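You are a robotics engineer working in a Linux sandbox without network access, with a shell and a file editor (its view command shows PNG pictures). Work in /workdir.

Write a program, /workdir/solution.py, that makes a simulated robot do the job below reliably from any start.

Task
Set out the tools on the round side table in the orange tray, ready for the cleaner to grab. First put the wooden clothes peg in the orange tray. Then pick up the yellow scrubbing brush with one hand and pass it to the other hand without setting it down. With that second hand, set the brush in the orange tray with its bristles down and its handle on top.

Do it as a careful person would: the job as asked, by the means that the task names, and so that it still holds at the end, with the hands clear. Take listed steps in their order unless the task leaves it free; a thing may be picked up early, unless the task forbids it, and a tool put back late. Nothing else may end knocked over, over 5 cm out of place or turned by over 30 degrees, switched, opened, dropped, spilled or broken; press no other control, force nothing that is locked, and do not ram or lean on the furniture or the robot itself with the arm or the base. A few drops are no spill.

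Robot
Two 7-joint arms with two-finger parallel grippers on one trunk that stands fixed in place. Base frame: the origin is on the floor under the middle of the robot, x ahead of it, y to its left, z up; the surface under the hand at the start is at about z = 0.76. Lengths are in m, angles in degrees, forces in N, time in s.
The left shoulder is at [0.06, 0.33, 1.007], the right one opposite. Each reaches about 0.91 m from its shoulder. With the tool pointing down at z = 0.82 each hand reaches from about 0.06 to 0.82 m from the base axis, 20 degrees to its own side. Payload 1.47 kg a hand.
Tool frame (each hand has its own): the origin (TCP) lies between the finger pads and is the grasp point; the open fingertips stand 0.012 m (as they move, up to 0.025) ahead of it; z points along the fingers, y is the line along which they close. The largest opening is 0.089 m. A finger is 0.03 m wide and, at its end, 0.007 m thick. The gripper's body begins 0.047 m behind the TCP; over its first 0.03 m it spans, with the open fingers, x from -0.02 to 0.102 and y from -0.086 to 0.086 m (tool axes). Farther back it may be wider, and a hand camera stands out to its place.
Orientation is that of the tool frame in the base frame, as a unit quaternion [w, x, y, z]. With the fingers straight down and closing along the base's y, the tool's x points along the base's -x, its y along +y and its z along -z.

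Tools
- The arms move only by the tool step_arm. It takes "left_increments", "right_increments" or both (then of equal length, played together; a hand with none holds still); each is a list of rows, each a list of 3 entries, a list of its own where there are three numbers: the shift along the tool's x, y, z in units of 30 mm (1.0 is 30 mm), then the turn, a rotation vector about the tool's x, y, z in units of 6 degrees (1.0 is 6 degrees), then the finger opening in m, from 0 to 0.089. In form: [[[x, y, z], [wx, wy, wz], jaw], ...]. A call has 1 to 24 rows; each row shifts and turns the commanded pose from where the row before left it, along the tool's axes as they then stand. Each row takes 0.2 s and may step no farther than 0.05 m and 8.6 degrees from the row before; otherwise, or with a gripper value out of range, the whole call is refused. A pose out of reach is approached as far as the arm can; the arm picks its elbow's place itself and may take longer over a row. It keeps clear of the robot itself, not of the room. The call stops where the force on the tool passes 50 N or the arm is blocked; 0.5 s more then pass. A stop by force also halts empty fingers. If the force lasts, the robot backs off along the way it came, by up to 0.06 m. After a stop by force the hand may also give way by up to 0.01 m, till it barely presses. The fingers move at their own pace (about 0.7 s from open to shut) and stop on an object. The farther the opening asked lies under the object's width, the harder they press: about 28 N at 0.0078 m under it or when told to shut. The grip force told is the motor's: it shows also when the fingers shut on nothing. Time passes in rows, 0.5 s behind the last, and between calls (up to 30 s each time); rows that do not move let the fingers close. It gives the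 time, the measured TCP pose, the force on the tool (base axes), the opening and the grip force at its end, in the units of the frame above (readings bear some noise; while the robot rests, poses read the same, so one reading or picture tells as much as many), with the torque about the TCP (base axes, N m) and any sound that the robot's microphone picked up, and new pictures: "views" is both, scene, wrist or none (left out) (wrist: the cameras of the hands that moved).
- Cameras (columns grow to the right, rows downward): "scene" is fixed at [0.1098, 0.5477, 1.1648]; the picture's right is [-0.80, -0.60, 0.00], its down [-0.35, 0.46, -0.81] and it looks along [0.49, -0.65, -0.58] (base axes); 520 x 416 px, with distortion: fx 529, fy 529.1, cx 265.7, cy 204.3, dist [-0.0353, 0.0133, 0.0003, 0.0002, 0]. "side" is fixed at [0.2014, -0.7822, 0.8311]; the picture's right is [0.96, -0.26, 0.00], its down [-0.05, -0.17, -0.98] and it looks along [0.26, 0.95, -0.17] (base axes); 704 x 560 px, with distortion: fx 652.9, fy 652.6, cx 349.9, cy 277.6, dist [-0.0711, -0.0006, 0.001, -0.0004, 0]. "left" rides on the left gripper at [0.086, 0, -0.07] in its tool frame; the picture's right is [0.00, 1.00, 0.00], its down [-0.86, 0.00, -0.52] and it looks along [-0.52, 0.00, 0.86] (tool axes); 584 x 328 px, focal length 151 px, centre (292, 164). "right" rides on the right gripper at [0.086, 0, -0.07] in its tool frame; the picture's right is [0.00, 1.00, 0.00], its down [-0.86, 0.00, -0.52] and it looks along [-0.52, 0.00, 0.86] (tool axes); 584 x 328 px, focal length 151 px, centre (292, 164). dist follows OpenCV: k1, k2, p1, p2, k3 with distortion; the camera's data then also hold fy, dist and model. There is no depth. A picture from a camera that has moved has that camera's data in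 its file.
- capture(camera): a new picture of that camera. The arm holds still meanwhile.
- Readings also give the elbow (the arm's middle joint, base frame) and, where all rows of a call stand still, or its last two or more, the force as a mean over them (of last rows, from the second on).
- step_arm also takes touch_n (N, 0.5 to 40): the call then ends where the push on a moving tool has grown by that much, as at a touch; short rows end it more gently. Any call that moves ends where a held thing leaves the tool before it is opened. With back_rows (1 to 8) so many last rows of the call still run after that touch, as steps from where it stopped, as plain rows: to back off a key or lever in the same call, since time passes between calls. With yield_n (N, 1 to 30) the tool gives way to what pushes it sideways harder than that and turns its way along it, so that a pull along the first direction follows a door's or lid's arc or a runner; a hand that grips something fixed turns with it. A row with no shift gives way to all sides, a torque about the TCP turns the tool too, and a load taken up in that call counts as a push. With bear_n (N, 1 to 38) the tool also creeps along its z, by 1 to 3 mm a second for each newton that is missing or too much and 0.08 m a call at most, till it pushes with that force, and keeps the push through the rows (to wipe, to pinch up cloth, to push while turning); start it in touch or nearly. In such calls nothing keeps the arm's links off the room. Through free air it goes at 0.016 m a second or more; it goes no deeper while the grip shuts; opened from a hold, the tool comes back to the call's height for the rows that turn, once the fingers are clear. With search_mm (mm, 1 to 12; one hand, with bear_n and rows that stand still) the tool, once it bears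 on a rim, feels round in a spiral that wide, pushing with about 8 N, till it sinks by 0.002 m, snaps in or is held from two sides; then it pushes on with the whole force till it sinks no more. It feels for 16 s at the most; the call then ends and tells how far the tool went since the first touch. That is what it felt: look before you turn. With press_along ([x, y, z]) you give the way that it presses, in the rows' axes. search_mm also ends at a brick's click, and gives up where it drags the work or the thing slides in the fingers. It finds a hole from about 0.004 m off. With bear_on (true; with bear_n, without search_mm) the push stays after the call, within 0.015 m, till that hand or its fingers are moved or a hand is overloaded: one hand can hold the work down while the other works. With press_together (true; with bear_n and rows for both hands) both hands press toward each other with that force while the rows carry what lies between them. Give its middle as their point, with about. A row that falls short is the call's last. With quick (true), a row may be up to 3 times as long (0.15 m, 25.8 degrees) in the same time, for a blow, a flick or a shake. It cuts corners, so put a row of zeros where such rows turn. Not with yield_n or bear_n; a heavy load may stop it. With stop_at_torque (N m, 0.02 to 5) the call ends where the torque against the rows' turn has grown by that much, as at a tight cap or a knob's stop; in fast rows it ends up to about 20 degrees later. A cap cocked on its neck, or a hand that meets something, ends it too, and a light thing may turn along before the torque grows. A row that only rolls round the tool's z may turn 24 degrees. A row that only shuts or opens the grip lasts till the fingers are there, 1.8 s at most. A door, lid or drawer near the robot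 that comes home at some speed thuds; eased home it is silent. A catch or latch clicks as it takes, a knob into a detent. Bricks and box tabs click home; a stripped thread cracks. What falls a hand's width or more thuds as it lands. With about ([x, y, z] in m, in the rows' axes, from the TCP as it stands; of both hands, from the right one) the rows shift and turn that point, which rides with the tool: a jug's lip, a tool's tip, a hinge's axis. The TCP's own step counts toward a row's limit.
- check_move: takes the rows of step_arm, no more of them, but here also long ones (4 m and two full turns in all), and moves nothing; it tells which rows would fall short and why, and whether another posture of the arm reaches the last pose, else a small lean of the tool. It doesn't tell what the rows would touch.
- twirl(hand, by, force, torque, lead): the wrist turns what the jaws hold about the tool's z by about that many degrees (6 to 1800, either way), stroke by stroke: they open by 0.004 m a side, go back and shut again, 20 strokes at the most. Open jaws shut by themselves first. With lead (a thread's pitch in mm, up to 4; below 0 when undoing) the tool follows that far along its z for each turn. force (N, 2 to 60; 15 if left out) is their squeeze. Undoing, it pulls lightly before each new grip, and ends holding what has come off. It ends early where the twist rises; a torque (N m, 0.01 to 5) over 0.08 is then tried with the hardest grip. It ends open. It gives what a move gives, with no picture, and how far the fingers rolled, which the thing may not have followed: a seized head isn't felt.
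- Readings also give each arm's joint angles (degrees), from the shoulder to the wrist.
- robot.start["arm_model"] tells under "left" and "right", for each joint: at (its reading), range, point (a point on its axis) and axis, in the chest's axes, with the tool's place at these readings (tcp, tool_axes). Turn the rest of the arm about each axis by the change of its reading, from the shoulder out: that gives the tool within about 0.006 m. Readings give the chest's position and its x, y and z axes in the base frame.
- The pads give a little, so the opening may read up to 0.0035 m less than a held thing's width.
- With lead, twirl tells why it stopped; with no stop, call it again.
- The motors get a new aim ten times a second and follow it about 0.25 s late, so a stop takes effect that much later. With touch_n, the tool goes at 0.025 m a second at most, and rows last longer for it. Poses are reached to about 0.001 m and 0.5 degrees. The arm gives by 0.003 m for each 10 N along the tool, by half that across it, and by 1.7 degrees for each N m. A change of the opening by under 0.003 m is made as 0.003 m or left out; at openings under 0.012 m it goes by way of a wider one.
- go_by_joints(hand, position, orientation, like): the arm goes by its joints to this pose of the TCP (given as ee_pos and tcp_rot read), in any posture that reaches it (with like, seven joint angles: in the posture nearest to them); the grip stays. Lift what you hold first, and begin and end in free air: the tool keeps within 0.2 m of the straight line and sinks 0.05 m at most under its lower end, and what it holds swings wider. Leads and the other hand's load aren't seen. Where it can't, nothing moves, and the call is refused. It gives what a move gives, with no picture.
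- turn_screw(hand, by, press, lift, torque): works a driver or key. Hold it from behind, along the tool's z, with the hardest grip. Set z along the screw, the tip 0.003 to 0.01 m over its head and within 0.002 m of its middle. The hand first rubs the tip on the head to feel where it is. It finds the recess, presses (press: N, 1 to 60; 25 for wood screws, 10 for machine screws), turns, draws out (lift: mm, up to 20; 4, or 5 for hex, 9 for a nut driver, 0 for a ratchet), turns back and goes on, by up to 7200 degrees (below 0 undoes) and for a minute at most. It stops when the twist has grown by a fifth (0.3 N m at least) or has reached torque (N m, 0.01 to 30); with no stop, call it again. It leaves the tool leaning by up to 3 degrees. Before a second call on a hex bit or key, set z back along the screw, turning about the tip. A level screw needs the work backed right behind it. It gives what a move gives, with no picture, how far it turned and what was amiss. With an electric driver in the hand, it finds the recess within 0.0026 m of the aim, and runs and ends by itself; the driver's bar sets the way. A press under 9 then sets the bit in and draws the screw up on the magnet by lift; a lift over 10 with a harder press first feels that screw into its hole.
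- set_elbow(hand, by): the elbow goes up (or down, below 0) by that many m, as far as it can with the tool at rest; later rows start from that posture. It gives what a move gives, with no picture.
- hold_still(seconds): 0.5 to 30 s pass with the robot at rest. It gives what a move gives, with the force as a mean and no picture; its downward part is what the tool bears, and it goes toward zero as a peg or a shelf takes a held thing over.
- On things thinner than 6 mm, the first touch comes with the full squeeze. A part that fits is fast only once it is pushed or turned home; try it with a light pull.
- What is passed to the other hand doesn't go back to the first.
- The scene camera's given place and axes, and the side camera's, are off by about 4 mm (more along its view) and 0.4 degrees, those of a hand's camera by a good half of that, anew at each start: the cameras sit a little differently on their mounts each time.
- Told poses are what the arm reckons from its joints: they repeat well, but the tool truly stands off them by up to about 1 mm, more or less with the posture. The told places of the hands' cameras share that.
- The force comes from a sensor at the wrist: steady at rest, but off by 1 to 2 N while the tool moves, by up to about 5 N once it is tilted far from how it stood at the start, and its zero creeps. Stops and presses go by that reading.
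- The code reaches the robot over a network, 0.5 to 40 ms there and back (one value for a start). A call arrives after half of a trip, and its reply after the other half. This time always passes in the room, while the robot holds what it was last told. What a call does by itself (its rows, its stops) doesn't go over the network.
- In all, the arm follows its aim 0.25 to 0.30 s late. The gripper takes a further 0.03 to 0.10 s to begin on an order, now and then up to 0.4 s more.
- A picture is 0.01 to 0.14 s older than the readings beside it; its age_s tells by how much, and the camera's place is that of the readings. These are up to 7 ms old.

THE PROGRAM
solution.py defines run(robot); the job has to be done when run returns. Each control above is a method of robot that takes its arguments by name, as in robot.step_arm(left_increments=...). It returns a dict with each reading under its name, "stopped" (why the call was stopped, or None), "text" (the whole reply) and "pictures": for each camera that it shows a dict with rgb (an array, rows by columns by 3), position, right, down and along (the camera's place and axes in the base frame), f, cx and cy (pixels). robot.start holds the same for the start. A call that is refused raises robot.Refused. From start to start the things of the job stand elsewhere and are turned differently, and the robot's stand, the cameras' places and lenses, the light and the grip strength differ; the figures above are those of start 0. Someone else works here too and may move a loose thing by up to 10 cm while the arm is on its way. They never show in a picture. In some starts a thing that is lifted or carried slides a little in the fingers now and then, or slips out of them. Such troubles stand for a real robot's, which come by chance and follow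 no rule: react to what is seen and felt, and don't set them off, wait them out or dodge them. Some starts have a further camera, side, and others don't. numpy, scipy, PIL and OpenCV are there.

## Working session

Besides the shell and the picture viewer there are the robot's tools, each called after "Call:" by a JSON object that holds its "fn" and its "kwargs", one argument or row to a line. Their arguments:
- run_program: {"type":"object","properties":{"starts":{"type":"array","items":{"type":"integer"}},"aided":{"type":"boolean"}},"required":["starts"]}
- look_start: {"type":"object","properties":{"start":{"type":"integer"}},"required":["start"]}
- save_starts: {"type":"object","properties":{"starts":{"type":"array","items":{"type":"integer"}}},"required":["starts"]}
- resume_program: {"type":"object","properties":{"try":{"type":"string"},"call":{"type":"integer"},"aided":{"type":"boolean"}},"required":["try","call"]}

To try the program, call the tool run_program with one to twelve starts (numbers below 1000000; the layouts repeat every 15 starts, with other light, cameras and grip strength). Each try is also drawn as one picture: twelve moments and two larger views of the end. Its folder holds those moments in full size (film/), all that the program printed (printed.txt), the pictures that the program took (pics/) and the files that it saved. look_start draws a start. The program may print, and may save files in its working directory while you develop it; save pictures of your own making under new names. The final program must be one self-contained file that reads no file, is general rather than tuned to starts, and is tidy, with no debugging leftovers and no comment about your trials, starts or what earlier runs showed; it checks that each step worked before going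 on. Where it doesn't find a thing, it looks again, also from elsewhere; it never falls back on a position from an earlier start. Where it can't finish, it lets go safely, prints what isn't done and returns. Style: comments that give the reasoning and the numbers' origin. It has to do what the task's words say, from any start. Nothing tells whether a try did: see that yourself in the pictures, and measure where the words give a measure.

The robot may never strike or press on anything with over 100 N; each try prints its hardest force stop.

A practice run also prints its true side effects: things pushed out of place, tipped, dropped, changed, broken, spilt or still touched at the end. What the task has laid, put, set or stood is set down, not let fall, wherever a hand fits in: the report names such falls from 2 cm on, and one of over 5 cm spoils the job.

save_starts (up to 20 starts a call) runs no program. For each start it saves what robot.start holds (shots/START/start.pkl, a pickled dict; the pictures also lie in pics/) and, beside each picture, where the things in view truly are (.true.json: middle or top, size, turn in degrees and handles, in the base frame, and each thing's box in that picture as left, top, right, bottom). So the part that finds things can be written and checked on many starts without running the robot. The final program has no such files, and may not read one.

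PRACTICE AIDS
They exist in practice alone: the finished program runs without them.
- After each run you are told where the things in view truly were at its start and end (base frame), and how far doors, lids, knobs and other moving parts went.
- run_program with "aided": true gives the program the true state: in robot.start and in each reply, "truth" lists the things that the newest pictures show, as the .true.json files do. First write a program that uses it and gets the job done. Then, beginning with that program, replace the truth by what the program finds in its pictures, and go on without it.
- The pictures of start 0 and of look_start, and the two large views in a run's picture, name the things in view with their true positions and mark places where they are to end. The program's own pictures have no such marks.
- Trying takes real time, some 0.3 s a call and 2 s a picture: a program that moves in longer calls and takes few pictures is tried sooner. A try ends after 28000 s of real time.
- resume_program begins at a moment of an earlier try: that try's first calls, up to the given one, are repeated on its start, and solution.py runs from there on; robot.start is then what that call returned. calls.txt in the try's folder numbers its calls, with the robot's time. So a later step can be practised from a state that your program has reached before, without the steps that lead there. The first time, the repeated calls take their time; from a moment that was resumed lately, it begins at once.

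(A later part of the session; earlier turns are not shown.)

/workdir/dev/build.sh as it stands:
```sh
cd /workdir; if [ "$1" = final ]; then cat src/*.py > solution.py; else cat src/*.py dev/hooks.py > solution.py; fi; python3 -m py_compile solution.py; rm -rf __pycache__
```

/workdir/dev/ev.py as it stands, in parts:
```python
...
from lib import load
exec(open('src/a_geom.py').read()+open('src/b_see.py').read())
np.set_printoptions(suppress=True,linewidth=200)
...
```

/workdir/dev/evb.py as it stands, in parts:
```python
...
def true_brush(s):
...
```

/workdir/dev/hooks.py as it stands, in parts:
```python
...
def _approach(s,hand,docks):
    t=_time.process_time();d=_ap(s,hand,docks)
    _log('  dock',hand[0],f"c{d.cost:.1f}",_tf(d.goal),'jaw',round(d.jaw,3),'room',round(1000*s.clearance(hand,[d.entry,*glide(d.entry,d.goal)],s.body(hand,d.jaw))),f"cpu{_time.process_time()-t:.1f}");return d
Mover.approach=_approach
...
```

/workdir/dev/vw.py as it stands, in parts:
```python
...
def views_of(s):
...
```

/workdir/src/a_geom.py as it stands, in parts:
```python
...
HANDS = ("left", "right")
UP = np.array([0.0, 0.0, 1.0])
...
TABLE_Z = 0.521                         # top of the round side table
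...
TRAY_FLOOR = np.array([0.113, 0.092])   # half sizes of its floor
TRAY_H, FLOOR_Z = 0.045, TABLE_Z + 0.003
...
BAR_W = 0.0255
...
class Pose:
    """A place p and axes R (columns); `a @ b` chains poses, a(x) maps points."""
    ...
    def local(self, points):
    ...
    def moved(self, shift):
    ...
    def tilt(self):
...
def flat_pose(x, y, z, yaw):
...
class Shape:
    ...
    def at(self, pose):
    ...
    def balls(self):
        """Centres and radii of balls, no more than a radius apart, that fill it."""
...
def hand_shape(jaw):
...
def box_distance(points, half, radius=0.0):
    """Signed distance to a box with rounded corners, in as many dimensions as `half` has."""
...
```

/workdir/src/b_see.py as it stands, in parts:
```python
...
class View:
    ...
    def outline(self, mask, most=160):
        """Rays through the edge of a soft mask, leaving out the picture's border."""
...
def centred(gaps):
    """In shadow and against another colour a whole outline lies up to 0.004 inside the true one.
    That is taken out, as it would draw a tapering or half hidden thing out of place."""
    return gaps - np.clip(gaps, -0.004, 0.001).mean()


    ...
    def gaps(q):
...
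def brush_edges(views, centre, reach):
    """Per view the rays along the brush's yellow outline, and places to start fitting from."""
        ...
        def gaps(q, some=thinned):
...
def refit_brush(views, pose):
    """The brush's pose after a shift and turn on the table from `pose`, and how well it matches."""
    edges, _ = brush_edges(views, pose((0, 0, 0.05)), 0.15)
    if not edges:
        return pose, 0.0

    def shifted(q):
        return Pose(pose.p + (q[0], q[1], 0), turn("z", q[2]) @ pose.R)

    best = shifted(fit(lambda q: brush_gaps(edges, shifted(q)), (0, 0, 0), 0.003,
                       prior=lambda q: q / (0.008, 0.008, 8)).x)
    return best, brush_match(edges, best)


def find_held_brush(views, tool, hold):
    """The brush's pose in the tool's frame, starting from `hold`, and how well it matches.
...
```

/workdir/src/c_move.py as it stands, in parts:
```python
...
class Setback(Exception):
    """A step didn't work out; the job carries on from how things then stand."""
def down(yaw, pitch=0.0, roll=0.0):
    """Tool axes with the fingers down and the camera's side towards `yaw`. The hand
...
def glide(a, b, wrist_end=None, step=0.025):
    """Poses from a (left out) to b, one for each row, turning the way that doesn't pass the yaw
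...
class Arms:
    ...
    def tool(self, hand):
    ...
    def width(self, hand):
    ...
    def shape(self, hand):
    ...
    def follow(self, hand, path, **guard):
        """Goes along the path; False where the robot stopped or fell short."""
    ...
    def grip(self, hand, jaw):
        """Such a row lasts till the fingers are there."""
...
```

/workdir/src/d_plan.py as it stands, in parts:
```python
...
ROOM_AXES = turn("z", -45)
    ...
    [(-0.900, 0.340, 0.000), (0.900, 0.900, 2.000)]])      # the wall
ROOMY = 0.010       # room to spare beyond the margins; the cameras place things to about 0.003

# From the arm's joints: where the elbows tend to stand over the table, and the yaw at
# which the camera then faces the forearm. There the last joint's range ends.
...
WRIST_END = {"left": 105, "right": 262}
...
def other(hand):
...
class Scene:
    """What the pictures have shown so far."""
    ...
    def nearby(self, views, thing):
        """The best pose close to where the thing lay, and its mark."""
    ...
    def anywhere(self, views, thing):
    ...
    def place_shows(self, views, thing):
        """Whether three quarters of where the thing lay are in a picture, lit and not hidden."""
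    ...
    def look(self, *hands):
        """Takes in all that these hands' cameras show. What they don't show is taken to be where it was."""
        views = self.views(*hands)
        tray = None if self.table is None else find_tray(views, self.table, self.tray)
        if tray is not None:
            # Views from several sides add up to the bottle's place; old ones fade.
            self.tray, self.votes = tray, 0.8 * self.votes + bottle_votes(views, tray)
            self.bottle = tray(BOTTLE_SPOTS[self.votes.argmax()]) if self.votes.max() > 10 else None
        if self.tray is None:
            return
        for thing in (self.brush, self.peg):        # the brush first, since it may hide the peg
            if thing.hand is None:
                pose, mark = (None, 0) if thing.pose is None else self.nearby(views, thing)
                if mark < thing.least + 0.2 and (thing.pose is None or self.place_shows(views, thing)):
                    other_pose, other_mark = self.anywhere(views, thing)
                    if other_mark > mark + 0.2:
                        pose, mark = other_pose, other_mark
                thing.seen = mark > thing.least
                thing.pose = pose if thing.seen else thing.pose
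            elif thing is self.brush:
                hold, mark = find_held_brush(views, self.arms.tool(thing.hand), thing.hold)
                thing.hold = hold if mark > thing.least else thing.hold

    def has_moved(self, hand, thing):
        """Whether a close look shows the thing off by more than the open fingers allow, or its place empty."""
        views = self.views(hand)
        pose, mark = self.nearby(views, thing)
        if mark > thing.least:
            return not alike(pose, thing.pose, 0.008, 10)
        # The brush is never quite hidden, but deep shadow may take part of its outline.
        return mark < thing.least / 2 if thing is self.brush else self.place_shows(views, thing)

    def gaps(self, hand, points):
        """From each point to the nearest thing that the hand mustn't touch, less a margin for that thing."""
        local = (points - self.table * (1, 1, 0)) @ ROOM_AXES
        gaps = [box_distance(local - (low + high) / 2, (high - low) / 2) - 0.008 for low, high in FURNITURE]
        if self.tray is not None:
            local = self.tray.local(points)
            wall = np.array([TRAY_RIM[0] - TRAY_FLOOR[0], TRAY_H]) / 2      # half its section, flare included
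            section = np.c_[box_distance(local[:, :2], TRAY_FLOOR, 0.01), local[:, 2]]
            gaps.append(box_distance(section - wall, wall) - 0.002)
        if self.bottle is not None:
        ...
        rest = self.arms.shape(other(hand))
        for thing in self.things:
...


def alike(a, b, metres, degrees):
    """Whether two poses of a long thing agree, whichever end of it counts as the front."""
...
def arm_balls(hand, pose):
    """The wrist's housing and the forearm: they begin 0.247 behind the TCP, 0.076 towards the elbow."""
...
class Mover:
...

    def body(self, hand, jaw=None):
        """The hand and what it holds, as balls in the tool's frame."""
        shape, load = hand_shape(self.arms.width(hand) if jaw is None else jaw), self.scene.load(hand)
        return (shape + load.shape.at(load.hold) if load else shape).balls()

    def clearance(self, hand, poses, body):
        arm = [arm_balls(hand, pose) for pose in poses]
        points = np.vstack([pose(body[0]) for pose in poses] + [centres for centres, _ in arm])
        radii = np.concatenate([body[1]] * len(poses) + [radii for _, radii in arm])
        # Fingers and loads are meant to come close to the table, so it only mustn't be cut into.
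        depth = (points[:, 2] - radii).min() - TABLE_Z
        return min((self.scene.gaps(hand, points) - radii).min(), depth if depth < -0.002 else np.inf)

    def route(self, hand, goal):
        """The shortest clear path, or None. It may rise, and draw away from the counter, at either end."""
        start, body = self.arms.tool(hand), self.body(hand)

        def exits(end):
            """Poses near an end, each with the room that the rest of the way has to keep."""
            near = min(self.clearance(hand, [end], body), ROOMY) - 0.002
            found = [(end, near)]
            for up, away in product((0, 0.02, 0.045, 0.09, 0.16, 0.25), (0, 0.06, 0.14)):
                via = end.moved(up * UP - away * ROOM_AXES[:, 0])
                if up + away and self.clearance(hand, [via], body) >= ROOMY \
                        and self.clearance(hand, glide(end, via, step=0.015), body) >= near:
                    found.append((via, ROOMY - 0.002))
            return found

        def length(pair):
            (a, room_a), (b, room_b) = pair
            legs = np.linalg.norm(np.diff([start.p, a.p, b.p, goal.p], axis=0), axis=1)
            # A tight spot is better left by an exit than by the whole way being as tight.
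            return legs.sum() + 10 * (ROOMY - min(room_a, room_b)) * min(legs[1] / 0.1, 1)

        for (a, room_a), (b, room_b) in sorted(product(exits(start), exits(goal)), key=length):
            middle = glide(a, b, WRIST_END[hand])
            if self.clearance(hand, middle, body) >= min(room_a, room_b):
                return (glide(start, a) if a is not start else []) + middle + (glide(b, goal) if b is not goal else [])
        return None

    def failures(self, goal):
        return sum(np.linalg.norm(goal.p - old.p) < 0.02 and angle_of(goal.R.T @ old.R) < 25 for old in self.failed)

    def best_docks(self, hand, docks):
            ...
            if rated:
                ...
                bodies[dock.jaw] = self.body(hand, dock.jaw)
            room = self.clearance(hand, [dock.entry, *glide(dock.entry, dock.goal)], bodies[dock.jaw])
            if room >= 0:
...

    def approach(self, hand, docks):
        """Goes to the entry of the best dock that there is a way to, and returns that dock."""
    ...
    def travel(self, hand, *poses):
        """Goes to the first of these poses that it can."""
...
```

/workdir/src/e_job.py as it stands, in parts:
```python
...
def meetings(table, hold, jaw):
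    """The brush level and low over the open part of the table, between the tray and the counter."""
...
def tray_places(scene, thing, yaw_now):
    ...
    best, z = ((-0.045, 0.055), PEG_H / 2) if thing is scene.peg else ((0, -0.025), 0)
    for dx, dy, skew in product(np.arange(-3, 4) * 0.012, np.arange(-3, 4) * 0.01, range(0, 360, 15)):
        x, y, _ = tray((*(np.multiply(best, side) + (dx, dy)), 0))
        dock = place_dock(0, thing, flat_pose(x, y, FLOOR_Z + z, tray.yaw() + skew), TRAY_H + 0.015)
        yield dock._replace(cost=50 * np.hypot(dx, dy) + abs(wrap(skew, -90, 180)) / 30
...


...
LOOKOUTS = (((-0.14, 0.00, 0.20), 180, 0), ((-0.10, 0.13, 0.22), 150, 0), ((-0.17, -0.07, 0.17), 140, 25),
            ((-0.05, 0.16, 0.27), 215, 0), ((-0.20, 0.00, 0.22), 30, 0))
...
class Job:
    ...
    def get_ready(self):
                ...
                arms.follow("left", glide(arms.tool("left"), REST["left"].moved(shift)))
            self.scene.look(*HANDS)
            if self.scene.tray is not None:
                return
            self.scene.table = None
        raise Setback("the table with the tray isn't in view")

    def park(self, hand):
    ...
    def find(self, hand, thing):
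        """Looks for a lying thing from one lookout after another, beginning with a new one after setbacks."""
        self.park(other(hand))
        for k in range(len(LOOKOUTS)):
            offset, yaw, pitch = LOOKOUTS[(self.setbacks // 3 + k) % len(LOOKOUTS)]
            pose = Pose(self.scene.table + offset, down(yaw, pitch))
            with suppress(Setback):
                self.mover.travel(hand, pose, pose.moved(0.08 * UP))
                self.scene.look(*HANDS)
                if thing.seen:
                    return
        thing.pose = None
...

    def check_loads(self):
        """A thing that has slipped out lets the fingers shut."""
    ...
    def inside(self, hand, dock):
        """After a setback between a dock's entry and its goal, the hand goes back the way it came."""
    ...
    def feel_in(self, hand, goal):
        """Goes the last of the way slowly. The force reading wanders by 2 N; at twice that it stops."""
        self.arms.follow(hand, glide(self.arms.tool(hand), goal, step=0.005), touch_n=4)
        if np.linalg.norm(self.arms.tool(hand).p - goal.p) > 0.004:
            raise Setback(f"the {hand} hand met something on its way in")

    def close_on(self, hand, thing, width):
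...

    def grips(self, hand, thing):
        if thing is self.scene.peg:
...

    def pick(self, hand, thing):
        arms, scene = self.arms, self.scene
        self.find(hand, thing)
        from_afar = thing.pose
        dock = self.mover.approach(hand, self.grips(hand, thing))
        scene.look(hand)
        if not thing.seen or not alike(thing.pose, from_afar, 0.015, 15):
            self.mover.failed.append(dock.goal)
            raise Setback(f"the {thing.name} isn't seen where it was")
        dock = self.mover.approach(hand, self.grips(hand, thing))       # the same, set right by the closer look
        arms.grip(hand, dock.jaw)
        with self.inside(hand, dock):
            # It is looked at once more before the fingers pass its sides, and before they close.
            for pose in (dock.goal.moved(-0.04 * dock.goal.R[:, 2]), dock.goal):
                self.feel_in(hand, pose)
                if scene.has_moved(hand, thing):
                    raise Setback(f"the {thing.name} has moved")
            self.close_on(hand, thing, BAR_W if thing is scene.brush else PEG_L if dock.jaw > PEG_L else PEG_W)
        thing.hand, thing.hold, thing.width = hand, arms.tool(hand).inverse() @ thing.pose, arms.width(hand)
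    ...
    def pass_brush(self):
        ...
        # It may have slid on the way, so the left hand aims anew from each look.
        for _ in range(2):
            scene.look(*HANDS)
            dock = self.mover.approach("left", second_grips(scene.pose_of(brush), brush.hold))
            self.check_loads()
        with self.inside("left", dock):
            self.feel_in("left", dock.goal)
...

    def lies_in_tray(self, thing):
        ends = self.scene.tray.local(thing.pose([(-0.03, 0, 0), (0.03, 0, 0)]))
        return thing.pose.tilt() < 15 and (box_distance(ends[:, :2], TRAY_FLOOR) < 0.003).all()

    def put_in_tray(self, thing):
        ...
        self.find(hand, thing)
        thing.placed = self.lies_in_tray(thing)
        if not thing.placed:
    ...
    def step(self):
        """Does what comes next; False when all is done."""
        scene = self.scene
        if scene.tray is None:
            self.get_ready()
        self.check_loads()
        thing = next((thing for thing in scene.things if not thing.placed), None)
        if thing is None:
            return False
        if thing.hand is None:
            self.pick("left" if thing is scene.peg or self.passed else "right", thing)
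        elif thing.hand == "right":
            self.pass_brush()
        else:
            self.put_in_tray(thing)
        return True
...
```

```bash
cd /workdir && sed -n '/pick right/,$p' runs/013_start111/log.txt | grep -v -E "find_peg|find_tray|view" | cut -c1-150 | sed -n '12,50p'; sed -n '/put_in_tray brush/,$p' runs/013_start100/log.txt | grep -v -E "find_peg|find_tray|view" | cut -c1-150 | head -16
```

```text
  92.3   #68 r 1 [383, -45, 683] y137 l15 w 60.0 F [0, 0, 0] [10, 36, 33, 130, -67, 37, -38] e 1.22 
  95.0   #69 r 10 [393, -53, 634] y137 l15 w 60.0 F [0, 0, 0] [13, 44, 27, 125, -75, 35, -34] e 1.19 
  95.0     refit_brush r err[-2, 1, 0] y0 t0/0 m1.00
  97.1   #71 r 8 [400, -62, 596] y137 l15 w 60.0 F [0, 0, 0] [13, 50, 25, 121, -81, 33, -30] e 1.16 
  97.1     refit_brush r err[-2, 1, 0] y0 t0/0 m1.00
  98.3   #73 r 1 [400, -62, 596] y137 l15 w 25.7 F [0, 0, 0] [13, 50, 25, 121, -81, 33, -30] e 1.16 
  99.0   #74 r 1 [399, -62, 608] y137 l15 w 25.7 F [0, 0, -1] [13, 48, 26, 123, -79, 34, -32] e 1.17 
  99.0 pass_brush
  99.0     find_held_brush lr err[-2, 0, -1] y-0 t0/0 m0.92 was err[-1, 2, 0] y0 t0/0
 103.6   #78 r 16 [432, -82, 637] y235 l15 w 26.0 F [0, 0, -2] [-3, 46, 22, 126, -98, 6, -126] e 1.17 
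 103.6   dock r c0.0 [431, -83, 636] y235 l15 jaw 0.026 room 14 cpu0.2
 104.5   #79 l 1 [450, 291, 840] y165 l0 w 60.0 F [0, 0, 0] [-87, 39, 94, 140, -49, 56, -153] e 1.24 
 104.5     find_held_brush lr err[-3, -4, 4] y-0 t3/4 m0.69 was err[-1, -2, 18] y-1 t0/4
 109.3   #83 l 15 [507, 31, 667] y235 l58 w 60.0 F [1, 0, 4] [-29, 85, 56, 90, -12, 55, -111] e 1.0 
 109.3   dock l c0.0 [465, -33, 621] y235 l58 jaw 0.06 room 15 cpu0.1
 109.3     find_held_brush lr err[-1, -3, 2] y-1 t1/4 m0.87 was err[-3, -4, 4] y-0 t3/4
 110.4   #87 l 1 [508, 26, 673] y234 l55 w 60.0 F [1, 0, 3] [-28, 83, 56, 92, -14, 53, -110] e 1.02 
 110.4   dock l c0.0 [466, -34, 621] y234 l55 jaw 0.06 room 15 cpu0.1
 114.5   #88 l 18 [466, -35, 620] y234 l55 w 60.0 F [1, 0, 3] [-22, 89, 54, 92, -15, 43, -109] e 0.98 
 115.7   #89 l 1 [466, -34, 620] y234 l55 w 26.0 F [0, 1, 4] [-22, 89, 54, 93, -15, 43, -109] e 0.98 
 116.8   #90 r 1 [432, -82, 637] y235 l15 w 59.7 F [0, 0, 0] [-3, 46, 22, 126, -99, 6, -126] e 1.18 
 118.2   #92 r 4 [418, -102, 725] y235 l15 w 59.7 F [0, 0, 0] [-17, 28, 36, 142, -68, 7, -154] e 1.25 
 118.2   dock r c0.0 [418, -101, 724] y235 l15 jaw 0.06 room 46 cpu0.1
 118.2 put_in_tray brush
 120.9   #94 r 10 [451, -289, 839] y205 l0 w 59.7 F [0, 1, 0] [-86, 37, 94, 140, -47, 54, -165] e 1.24 
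 120.9   dock r c0.0 [450, -290, 840] y205 l0 jaw 0.06 room 51 cpu0.1
 120.9     find_held_brush lr err[0, -3, 0] y1 t5/4 m0.93 was err[-1, -4, 3] y-1 t1/4
 125.7   #98 l 18 [515, 156, 657] y302 l59 w 26.0 F [1, 0, 0] [-62, 89, 49, 136, -18, -21, -92] e 0.98 
 125.7   dock l c1.1 [514, 154, 597] y302 l59 jaw 0.046 room 26 cpu0.4
 125.7     find_held_brush lr err[3, -2, -5] y0 t4/3 m0.79 was err[3, -2, 4] y1 t0/3
 127.3   #102 l 1 [516, 146, 663] y304 l63 w 26.0 F [1, 0, 0] [-64, 94, 50, 136, -20, -21, -92] e 0.95 
 127.3   dock l c0.0 [515, 147, 602] y304 l64 jaw 0.046 room 25 cpu0.3
 132.6   #103 l 24 [517, 147, 599] y303 l64 w 26.0 F [2, 0, 1] [-65, 105, 46, 126, -26, -17, -96] e 0.9 stopped in row 24 (left hand): the force on th
 133.5   #104 l 1 [516, 147, 599] y303 l64 w 46.4 F [2, 0, 2] [-65, 105, 46, 127, -26, -17, -96] e 0.9 
 134.6   #105 l 3 [515, 147, 663] y304 l63 w 46.4 F [2, 0, 1] [-64, 94, 49, 136, -22, -22, -90] e 0.95 
 140.0   #107 l 22 [436, -3, 722] y180 l0 w 46.4 F [1, 0, 0] [30, 31, 11, 121, -11, 29, -131] e 1.23 
 140.0   dock l c0.0 [436, -4, 721] y180 l0 jaw 0.046 room 125 cpu0.2
 140.0     refit_brush lr err[-1, -2, 0] y2 t0/0 m0.68
 140.0     find_brush lr err[-13, 9, 0] y174 t0/0 m0.76
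  81.1 put_in_tray brush
  83.4   #76 r 8 [450, -291, 840] y205 l0 w 60.1 F [0, 0, 0] [-87, 35, 94, 140, -46, 53, -166] e 1.25 
  83.4   dock r c0.0 [450, -290, 840] y205 l0 jaw 0.06 room 51 cpu0.2
  83.4     find_held_brush lr err[-1, -3, 3] y1 t3/1 m0.98 was err[0, -3, 0] y-1 t1/1
  88.1   #80 l 17 [548, 122, 659] y303 l51 w 26.0 F [0, 0, -1] [-44, 78, 51, 131, -3, -23, -85] e 1.04 
  88.1   dock l c1.2 [547, 121, 599] y303 l51 jaw 0.046 room 30 cpu0.4
  88.1     find_held_brush lr err[0, 1, 1] y0 t10/11 m0.87 was err[4, -6, 12] y1 t0/11
  89.8   #84 l 2 [550, 120, 664] y304 l61 w 26.0 F [0, 0, -1] [-54, 91, 53, 130, -14, -23, -89] e 0.97 
  89.8   dock l c0.0 [549, 120, 604] y304 l60 jaw 0.046 room 30 cpu0.3
  94.7   #85 l 24 [549, 122, 607] y304 l60 w 26.0 F [0, 0, -1] [-53, 100, 50, 123, -19, -21, -92] e 0.92 stopped in row 22 (left hand): the force on t
  95.9   #86 l 1 [550, 122, 607] y304 l60 w 46.5 F [0, 0, 0] [-53, 100, 50, 122, -19, -21, -91] e 0.92 
  97.0   #87 l 3 [548, 120, 664] y304 l60 w 46.5 F [0, 0, 0] [-53, 90, 52, 130, -15, -23, -87] e 0.98 
 102.2   #89 l 22 [470, -36, 721] y180 l0 w 46.5 F [0, 0, 0] [30, 38, 12, 109, -14, 35, -128] e 1.21 
 102.2   dock l c0.0 [468, -36, 721] y180 l0 jaw 0.046 room 125 cpu0.1
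 102.2     refit_brush lr err[-3, 4, 0] y3 t0/0 m0.75
 102.2     find_brush lr err[-4, 5, 0] y4 t0/0 m0.75
```

```bash
cd /workdir && export OMP_NUM_THREADS=1 && python3 - <<'E'
def sub(s,a,b,n=1):
    assert a in s,a
    return s.replace(a,b,n)
s=open('src/b_see.py').read()
s=sub(s,'''    """In shadow and against another colour a whole outline lies up to 0.004 inside the true one.
    That is taken out, as it would draw a tapering or half hidden thing out of place."""
    return gaps - np.clip(gaps, -0.004, 0.001).mean()
''','''    """In shadow and against another colour a whole outline lies up to 0.003 inside the true one,
    which would draw a tapering or half hidden thing out of place. Most of that is taken
    out; the rest is left to tell how far away the thing is."""
    return gaps - 0.7 * np.clip(gaps, -0.003, 0.001).mean()
''')
s=sub(s,'''    """The brush's pose after a shift and turn on the table from `pose`, and how well it matches."""
    edges, _ = brush_edges(views, pose((0, 0, 0.05)), 0.15)
    if not edges:
        return pose, 0.0
''','''    """The brush's pose after a shift and turn on the table from `pose`, and how well it
    matches; (None, 0) where nothing yellow shows near there."""
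    edges, _ = brush_edges(views, pose((0, 0, 0.05)), 0.2)
    if not edges:
        return None, 0.0
''')
open('src/b_see.py','w').write(s)

s=open('src/d_plan.py').read()
a=s.index('            if thing.hand is None:');b=s.index('    def gaps(self')
s=s[:a]+'''            if thing.hand is None:
                self.locate(views, thing)
            elif thing is self.brush:
                hold, mark = find_held_brush(views, self.arms.tool(thing.hand), thing.hold)
                thing.hold = hold if mark > thing.least else thing.hold

    def locate(self, views, thing):
        """A thing is taken to lie elsewhere only where that fits plainly better. For the
        peg, which has look-alikes, its old place must also be seen to be empty."""
        pose, mark = (None, 0) if thing.pose is None else self.nearby(views, thing)
        if mark < thing.least + 0.15 and (thing.pose is None or thing is self.brush or self.place_shows(views, thing)):
            other_pose, other_mark = self.anywhere(views, thing)
            if other_mark > mark + 0.2:
                pose, mark = other_pose, other_mark
        thing.seen = mark > thing.least
        thing.pose = pose if thing.seen else thing.pose

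    def has_moved(self, views, thing):
        """Whether the thing shows off by more than the open fingers allow, or its place shows empty."""
        pose, mark = self.nearby(views, thing)
        if thing is self.brush and pose is not None:
            # Deep shadow may take part of its outline.
            return mark < thing.least / 2 or not alike(pose, thing.pose, 0.010, 10)
        return not alike(pose, thing.pose, 0.008, 10) if mark > thing.least else self.place_shows(views, thing)

'''+s[b:]
a=s.index('    def body(self');b=s.index('    def failures')
s=s[:a]+'''    def body(self, hand, jaw=None):
        """The hand and what it holds, each as balls in the tool's frame."""
        load = self.scene.load(hand)
        shapes = [hand_shape(self.arms.width(hand) if jaw is None else jaw)]
        return [shape.balls() for shape in shapes + ([load.shape.at(load.hold)] if load else [])]

    def clearance(self, hand, poses, body):
        """The least room at these poses for each part of the body; the arm counts with the hand."""
        parts = [[(pose(centres), radii) for pose in poses] for centres, radii in body]
        parts[0] += [arm_balls(hand, pose) for pose in poses]
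        room = []
        for part in parts:
            points, radii = map(np.concatenate, zip(*part))
            # Fingers and loads are meant to come close to the table, so it only mustn't be cut into.
            depth = (points[:, 2] - radii).min() - TABLE_Z
            room.append(min((self.scene.gaps(hand, points) - radii).min(), depth if depth < -0.002 else np.inf))
        return np.array(room)

    def route(self, hand, goal):
        """The shortest clear path, or None. It may rise, and draw away from the counter, at either end."""
        start, body = self.arms.tool(hand), self.body(hand)
        wanted = np.array([ROOMY, ROOMY + SAG * (self.scene.brush.hand == hand)])[:len(body)]

        def clear(poses, room):
            return (self.clearance(hand, poses, body) >= room).all()

        def exits(end):
            """Poses near an end, each with the room that the rest of the way has to keep."""
            near = np.minimum(self.clearance(hand, [end], body), wanted) - 0.002
            found = [(end, near)]
            for up, away in product((0, 0.02, 0.045, 0.07, 0.11, 0.17, 0.25), (0, 0.06, 0.14)):
                via = end.moved(up * UP - away * ROOM_AXES[:, 0])
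                if up + away and clear([via], wanted) and clear(glide(end, via, step=0.015), near):
                    found.append((via, wanted - 0.002))
            return found

        def length(pair):
            (a, room_a), (b, room_b) = pair
            legs = np.linalg.norm(np.diff([start.p, a.p, b.p, goal.p], axis=0), axis=1)
            # A tight spot is better left by an exit than by the whole way being as tight.
            return legs.sum() + 20 * (wanted - np.minimum(room_a, room_b)).max() * min(legs[1] / 0.1, 1)

        for (a, room_a), (b, room_b) in sorted(product(exits(start), exits(goal)), key=length):
            middle = glide(a, b, WRIST_END[hand])
            if clear(middle, np.minimum(room_a, room_b)):
                return (glide(start, a) if a is not start else []) + middle + (glide(b, goal) if b is not goal else [])
        return None

'''+s[b:]
s=sub(s,"*glide(dock.entry, dock.goal)], bodies[dock.jaw])","*glide(dock.entry, dock.goal)], bodies[dock.jaw]).min()")
s=sub(s,'''the cameras place things to about 0.003
''','''the cameras place things to about 0.003
SAG = 0.015         # more for the carried brush, which may slide or swing in the fingers
''')
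open('src/d_plan.py','w').write(s)

s=open('src/e_job.py').read()
s=sub(s,"flat_pose(x, y, FLOOR_Z + z, tray.yaw() + skew), TRAY_H + 0.015)","flat_pose(x, y, FLOOR_Z + z, tray.yaw() + skew), rise)")
s=sub(s,'''    for dx, dy, skew in product(np.arange(-3''','''    rise = TRAY_H + ROOMY + SAG * (thing is scene.brush)
    for dx, dy, skew in product(np.arange(-3''')
s=sub(s,'''        self.park(other(hand))
        for k in range(len(LOOKOUTS)):
            offset, yaw, pitch = LOOKOUTS[(self.setbacks // 3 + k) % len(LOOKOUTS)]
            pose = Pose(self.scene.table + offset, down(yaw, pitch))
            with suppress(Setback):
                self.mover.travel(hand, pose, pose.moved(0.08 * UP))
                self.scene.look(*HANDS)
''','''        scene = self.scene
        self.park(other(hand))
        poses = [Pose(scene.table + offset, down(yaw, pitch)) for offset, yaw, pitch in LOOKOUTS]
        first = self.setbacks // 3 % len(poses)
        poses = poses[first:] + poses[:first]
        # From here all of the tray lies ahead of the fingers. It comes first for what should be in there.
        over_tray = Pose(scene.tray.p + (-0.02, 0, 0.22), down(180))
        poses.insert(0 if thing.pose is not None and self.in_tray(thing) else 1, over_tray)
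        for pose in poses:
            with suppress(Setback):
                self.mover.travel(hand, pose, pose.moved(0.08 * UP), jaw=0.089)
                scene.look(*HANDS)
''')
s=sub(s,'''        """Goes the last of the way slowly. The force reading wanders by 2 N; at twice that it stops."""
        self.arms.follow(hand, glide(self.arms.tool(hand), goal, step=0.005), touch_n=4)
        if np.linalg.norm(self.arms.tool(hand).p - goal.p) > 0.004:
            raise''','''        """Goes the last of the way slowly. The force reading wanders by 2 N; at twice that it stops."""
        self.arms.follow(hand, glide(self.arms.tool(hand), goal, step=0.005), touch_n=4)
        if np.linalg.norm(self.arms.tool(hand).p - goal.p) > 0.004:
            raise''')
s=sub(s,'''        self.find(hand, thing)
        from_afar = thing.pose
        dock = self.mover.approach(hand, self.grips(hand, thing))
        scene.look(hand)
        if not thing.seen or not alike(thing.pose, from_afar, 0.015, 15):
            self.mover.failed.append(dock.goal)
            raise Setback(f"the {thing.name} isn't seen where it was")
        dock = self.mover.approach(hand, self.grips(hand, thing))       # the same, set right by the closer look
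        arms.grip(hand, dock.jaw)
        with self.inside(hand, dock):
            # It is looked at once more before the fingers pass its sides, and before they close.
            for pose in (dock.goal.moved(-0.04 * dock.goal.R[:, 2]), dock.goal):
                self.feel_in(hand, pose)
                if scene.has_moved(hand, thing):
                    raise Setback(f"the {thing.name} has moved")
''','''        self.find(hand, thing)
        from_afar = thing.pose
        dock = self.mover.approach(hand, self.grips(hand, thing))
        scene.look(hand)
        if not thing.seen or not alike(thing.pose, from_afar, 0.015, 15):
            self.mover.failed.append(dock.goal)
            raise Setback(f"the {thing.name} isn't seen where it was")
        dock = self.mover.approach(hand, self.grips(hand, thing))       # the same, set right by the closer look
        arms.grip(hand, dock.jaw)
        with self.inside(hand, dock):
            # It is looked at once more before the fingers pass its sides, and before they close.
            self.feel_in(hand, dock.goal.moved(-0.04 * dock.goal.R[:, 2]))
            self.check_unmoved(hand, thing, *([scene.brush] if thing is scene.peg else []))
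            self.feel_in(hand, dock.goal)
            self.check_unmoved(hand, thing)
''')
s=sub(s,'''    def grips(self''','''    def check_unmoved(self, hand, *things):
        views = self.scene.views(hand)
        for thing in things:
            if thing.pose is not None and self.scene.has_moved(views, thing):
                raise Setback(f"the {thing.name} has moved")

    def grips(self''')
s=sub(s,'''        scene.look(*HANDS)
        self.mover.approach("right", meetings(scene.table, brush.hold, brush.width))
        self.check_loads()
        arms.grip("left", 0.06)
        # It may have slid on the way, so the left hand aims anew from each look.
''','''        # It may slide in the fingers, so each hand aims anew from a second look.
        for _ in range(2):
            scene.look(*HANDS)
            self.mover.approach("right", meetings(scene.table, brush.hold, brush.width))
            self.check_loads()
        arms.grip("left", 0.06)
''')
s=sub(s,'''        self.park(other(hand))
        for _ in range(2):
            self.check_loads()
            self.scene.look(*HANDS)
            dock''','''        for _ in range(2):
            self.check_loads()
            self.scene.look(*HANDS)
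            self.park(other(hand))
            dock''')
s=sub(s,'''    def lies_in_tray(self, thing):
        ends = self.scene.tray.local(thing.pose([(-0.03, 0, 0), (0.03, 0, 0)]))
        return thing.pose.tilt() < 15 and (box_distance(ends[:, :2], TRAY_FLOOR) < 0.003).all()
''','''    def in_tray(self, thing):
        ends = self.scene.tray.local(thing.pose([(-0.03, 0, 0), (0.03, 0, 0)]))
        return (box_distance(ends[:, :2], TRAY_FLOOR) < 0.003).all()
''')
s=sub(s,"thing.placed = self.lies_in_tray(thing)","thing.placed = self.in_tray(thing) and thing.pose.tilt() < 15")
s=sub(s,'''                self.mover.travel(hand, pose, pose.moved(0.08 * UP), jaw=0.089)
''','''                self.mover.travel(hand, pose, pose.moved(0.08 * UP))
                if self.arms.jaw[hand] < 0.08:      # wide open, the fingers hide the least
                    self.arms.grip(hand, 0.089)
''')
open('src/e_job.py','w').write(s)
s=open('dev/hooks.py').read()
s=s.replace("s.body(hand,d.jaw))),","s.body(hand,d.jaw)).min()),")
open('dev/hooks.py','w').write(s)
E
cat > dev/evm.py <<'E'
import sys;sys.path.insert(0,'dev')
exec(open("dev/evb.py").read().rsplit("if __name__",1)[0])
# false 'moved' verdicts for the lying brush in single-camera views
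sc=Scene(None);n=0
for r in sorted(glob.glob(f'runs/{sys.argv[1]}*/views.pkl')):
    for k,s in enumerate(pickle.load(open(r,'rb'))):
        if len(s['pictures'])>1 or s['things'][1][0] or s['things'][1][2] is None:continue
        T,_=true_brush(s);sc.tray=Pose(*s['tray']);sc.brush.pose=Pose(*s['things'][1][2]);vs=views_of(s);n+=1
        truly=np.linalg.norm(T.p-sc.brush.pose.p)>.012;said=sc.has_moved(vs,sc.brush)
        if truly or said:p,m=sc.nearby(vs,sc.brush);print(r[5:-10],k,vs[0].hand,'truly',truly,round(1e3*np.linalg.norm(T.p-sc.brush.pose.p)),'said',said,round(m,2))
print(n)
E
python3 dev/evm.py 01; sh dev/build.sh
```

```text
011_start10 3 left truly True 49 said False 0.49
011_start10 4 left truly True 49 said False 0.87
011_start6 2 left truly True 63 said True -0.63
011_start7 10 right truly True 56 said True 0.44
011_start7 13 right truly True 16 said False 0.61
011_start7 14 right truly True 16 said False 0.66
012_start1 10 right truly True 58 said True -0.68
013_start104 9 right truly True 53 said True -0.7
013_start107 2 left truly True 75 said True 0.17
013_start111 2 left truly True 70 said True 0.22
013_start111 3 left truly True 70 said True -0.01
200
```

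```bash
cd /workdir && export OMP_NUM_THREADS=1 && python3 - <<'E'
def sub(s,a,b,n=1):
    assert a in s,a
    return s.replace(a,b,n)
s=open('src/d_plan.py').read()
a=s.index('    def has_moved');b=s.index('    def gaps(self')
s=s[:a]+'''    def confirm(self, views, thing, metres, degrees):
        """Sets the thing's pose right from a close look. False where it shows farther
        off than this, or its place shows empty; what can't be seen hasn't moved."""
        pose, mark = self.nearby(views, thing)
        if mark > thing.least and alike(pose, thing.pose, metres, degrees):
            thing.pose = pose
            return True
        if thing is self.brush and pose is not None:        # deep shadow may take part of its outline
            return mark > thing.least / 2 and alike(pose, thing.pose, metres, degrees)
        return mark <= thing.least and not self.place_shows(views, thing)

'''+s[b:]
open('src/d_plan.py','w').write(s)
s=open('src/e_job.py').read()
a=s.index('    def check_unmoved');b=s.index('    def grips(self')
s=s[:a]+'''    def look_closely(self, hand, thing, metres, degrees):
        """The brush, as a neighbour, only has to be about where the grip was planned for."""
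        scene, views = self.scene, self.scene.views(hand)
        if thing is scene.peg and scene.brush.pose is not None:
            known = scene.brush.pose
            if not scene.confirm(views, scene.brush, 0.02, 15):
                raise Setback("the brush has moved")
            scene.brush.pose = known
        if not scene.confirm(views, thing, metres, degrees):
            raise Setback(f"the {thing.name} has moved")

'''+s[b:]
a=s.index('        from_afar = thing.pose');b=s.index('            self.close_on(hand, thing, BAR_W if')
s=s[:a]+'''        with self.inside(hand, self.mover.approach(hand, self.grips(hand, thing))):
            self.look_closely(hand, thing, 0.015, 15)
        dock = self.mover.approach(hand, self.grips(hand, thing))       # the same, set right by the closer look
        arms.grip(hand, dock.jaw)
        with self.inside(hand, dock):
            # It is looked at once more before the fingers pass its sides, and before they close.
            # Open, they leave it 0.008 and more to either side.
            for pose in (dock.goal.moved(-0.04 * dock.goal.R[:, 2]), dock.goal):
                self.feel_in(hand, pose)
                self.look_closely(hand, thing, 0.008, 10)
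'''+s[b:]
open('src/e_job.py','w').write(s)
s=open('dev/evm.py').read()
s=s.replace("said=sc.has_moved(vs,sc.brush)","P0=sc.brush.pose;said=not sc.confirm(vs,sc.brush,*((.02,15) if vs[0].hand=='left' else (.008,10)));sc.brush.pose=P0")
open('dev/evm.py','w').write(s)
E
python3 dev/evm.py 01; sh dev/build.sh
```

```text
011_start10 3 left truly True 49 said False 0.49
011_start10 4 left truly True 49 said False 0.87
011_start6 2 left truly True 63 said True -0.63
011_start7 10 right truly True 56 said True 0.44
011_start7 13 right truly True 16 said False 0.61
011_start7 14 right truly True 16 said False 0.66
012_start1 10 right truly True 58 said True -0.68
013_start104 9 right truly True 53 said True -0.7
013_start107 2 left truly True 75 said True 0.17
013_start111 2 left truly True 70 said True 0.22
013_start111 3 left truly True 70 said True -0.01
200
```

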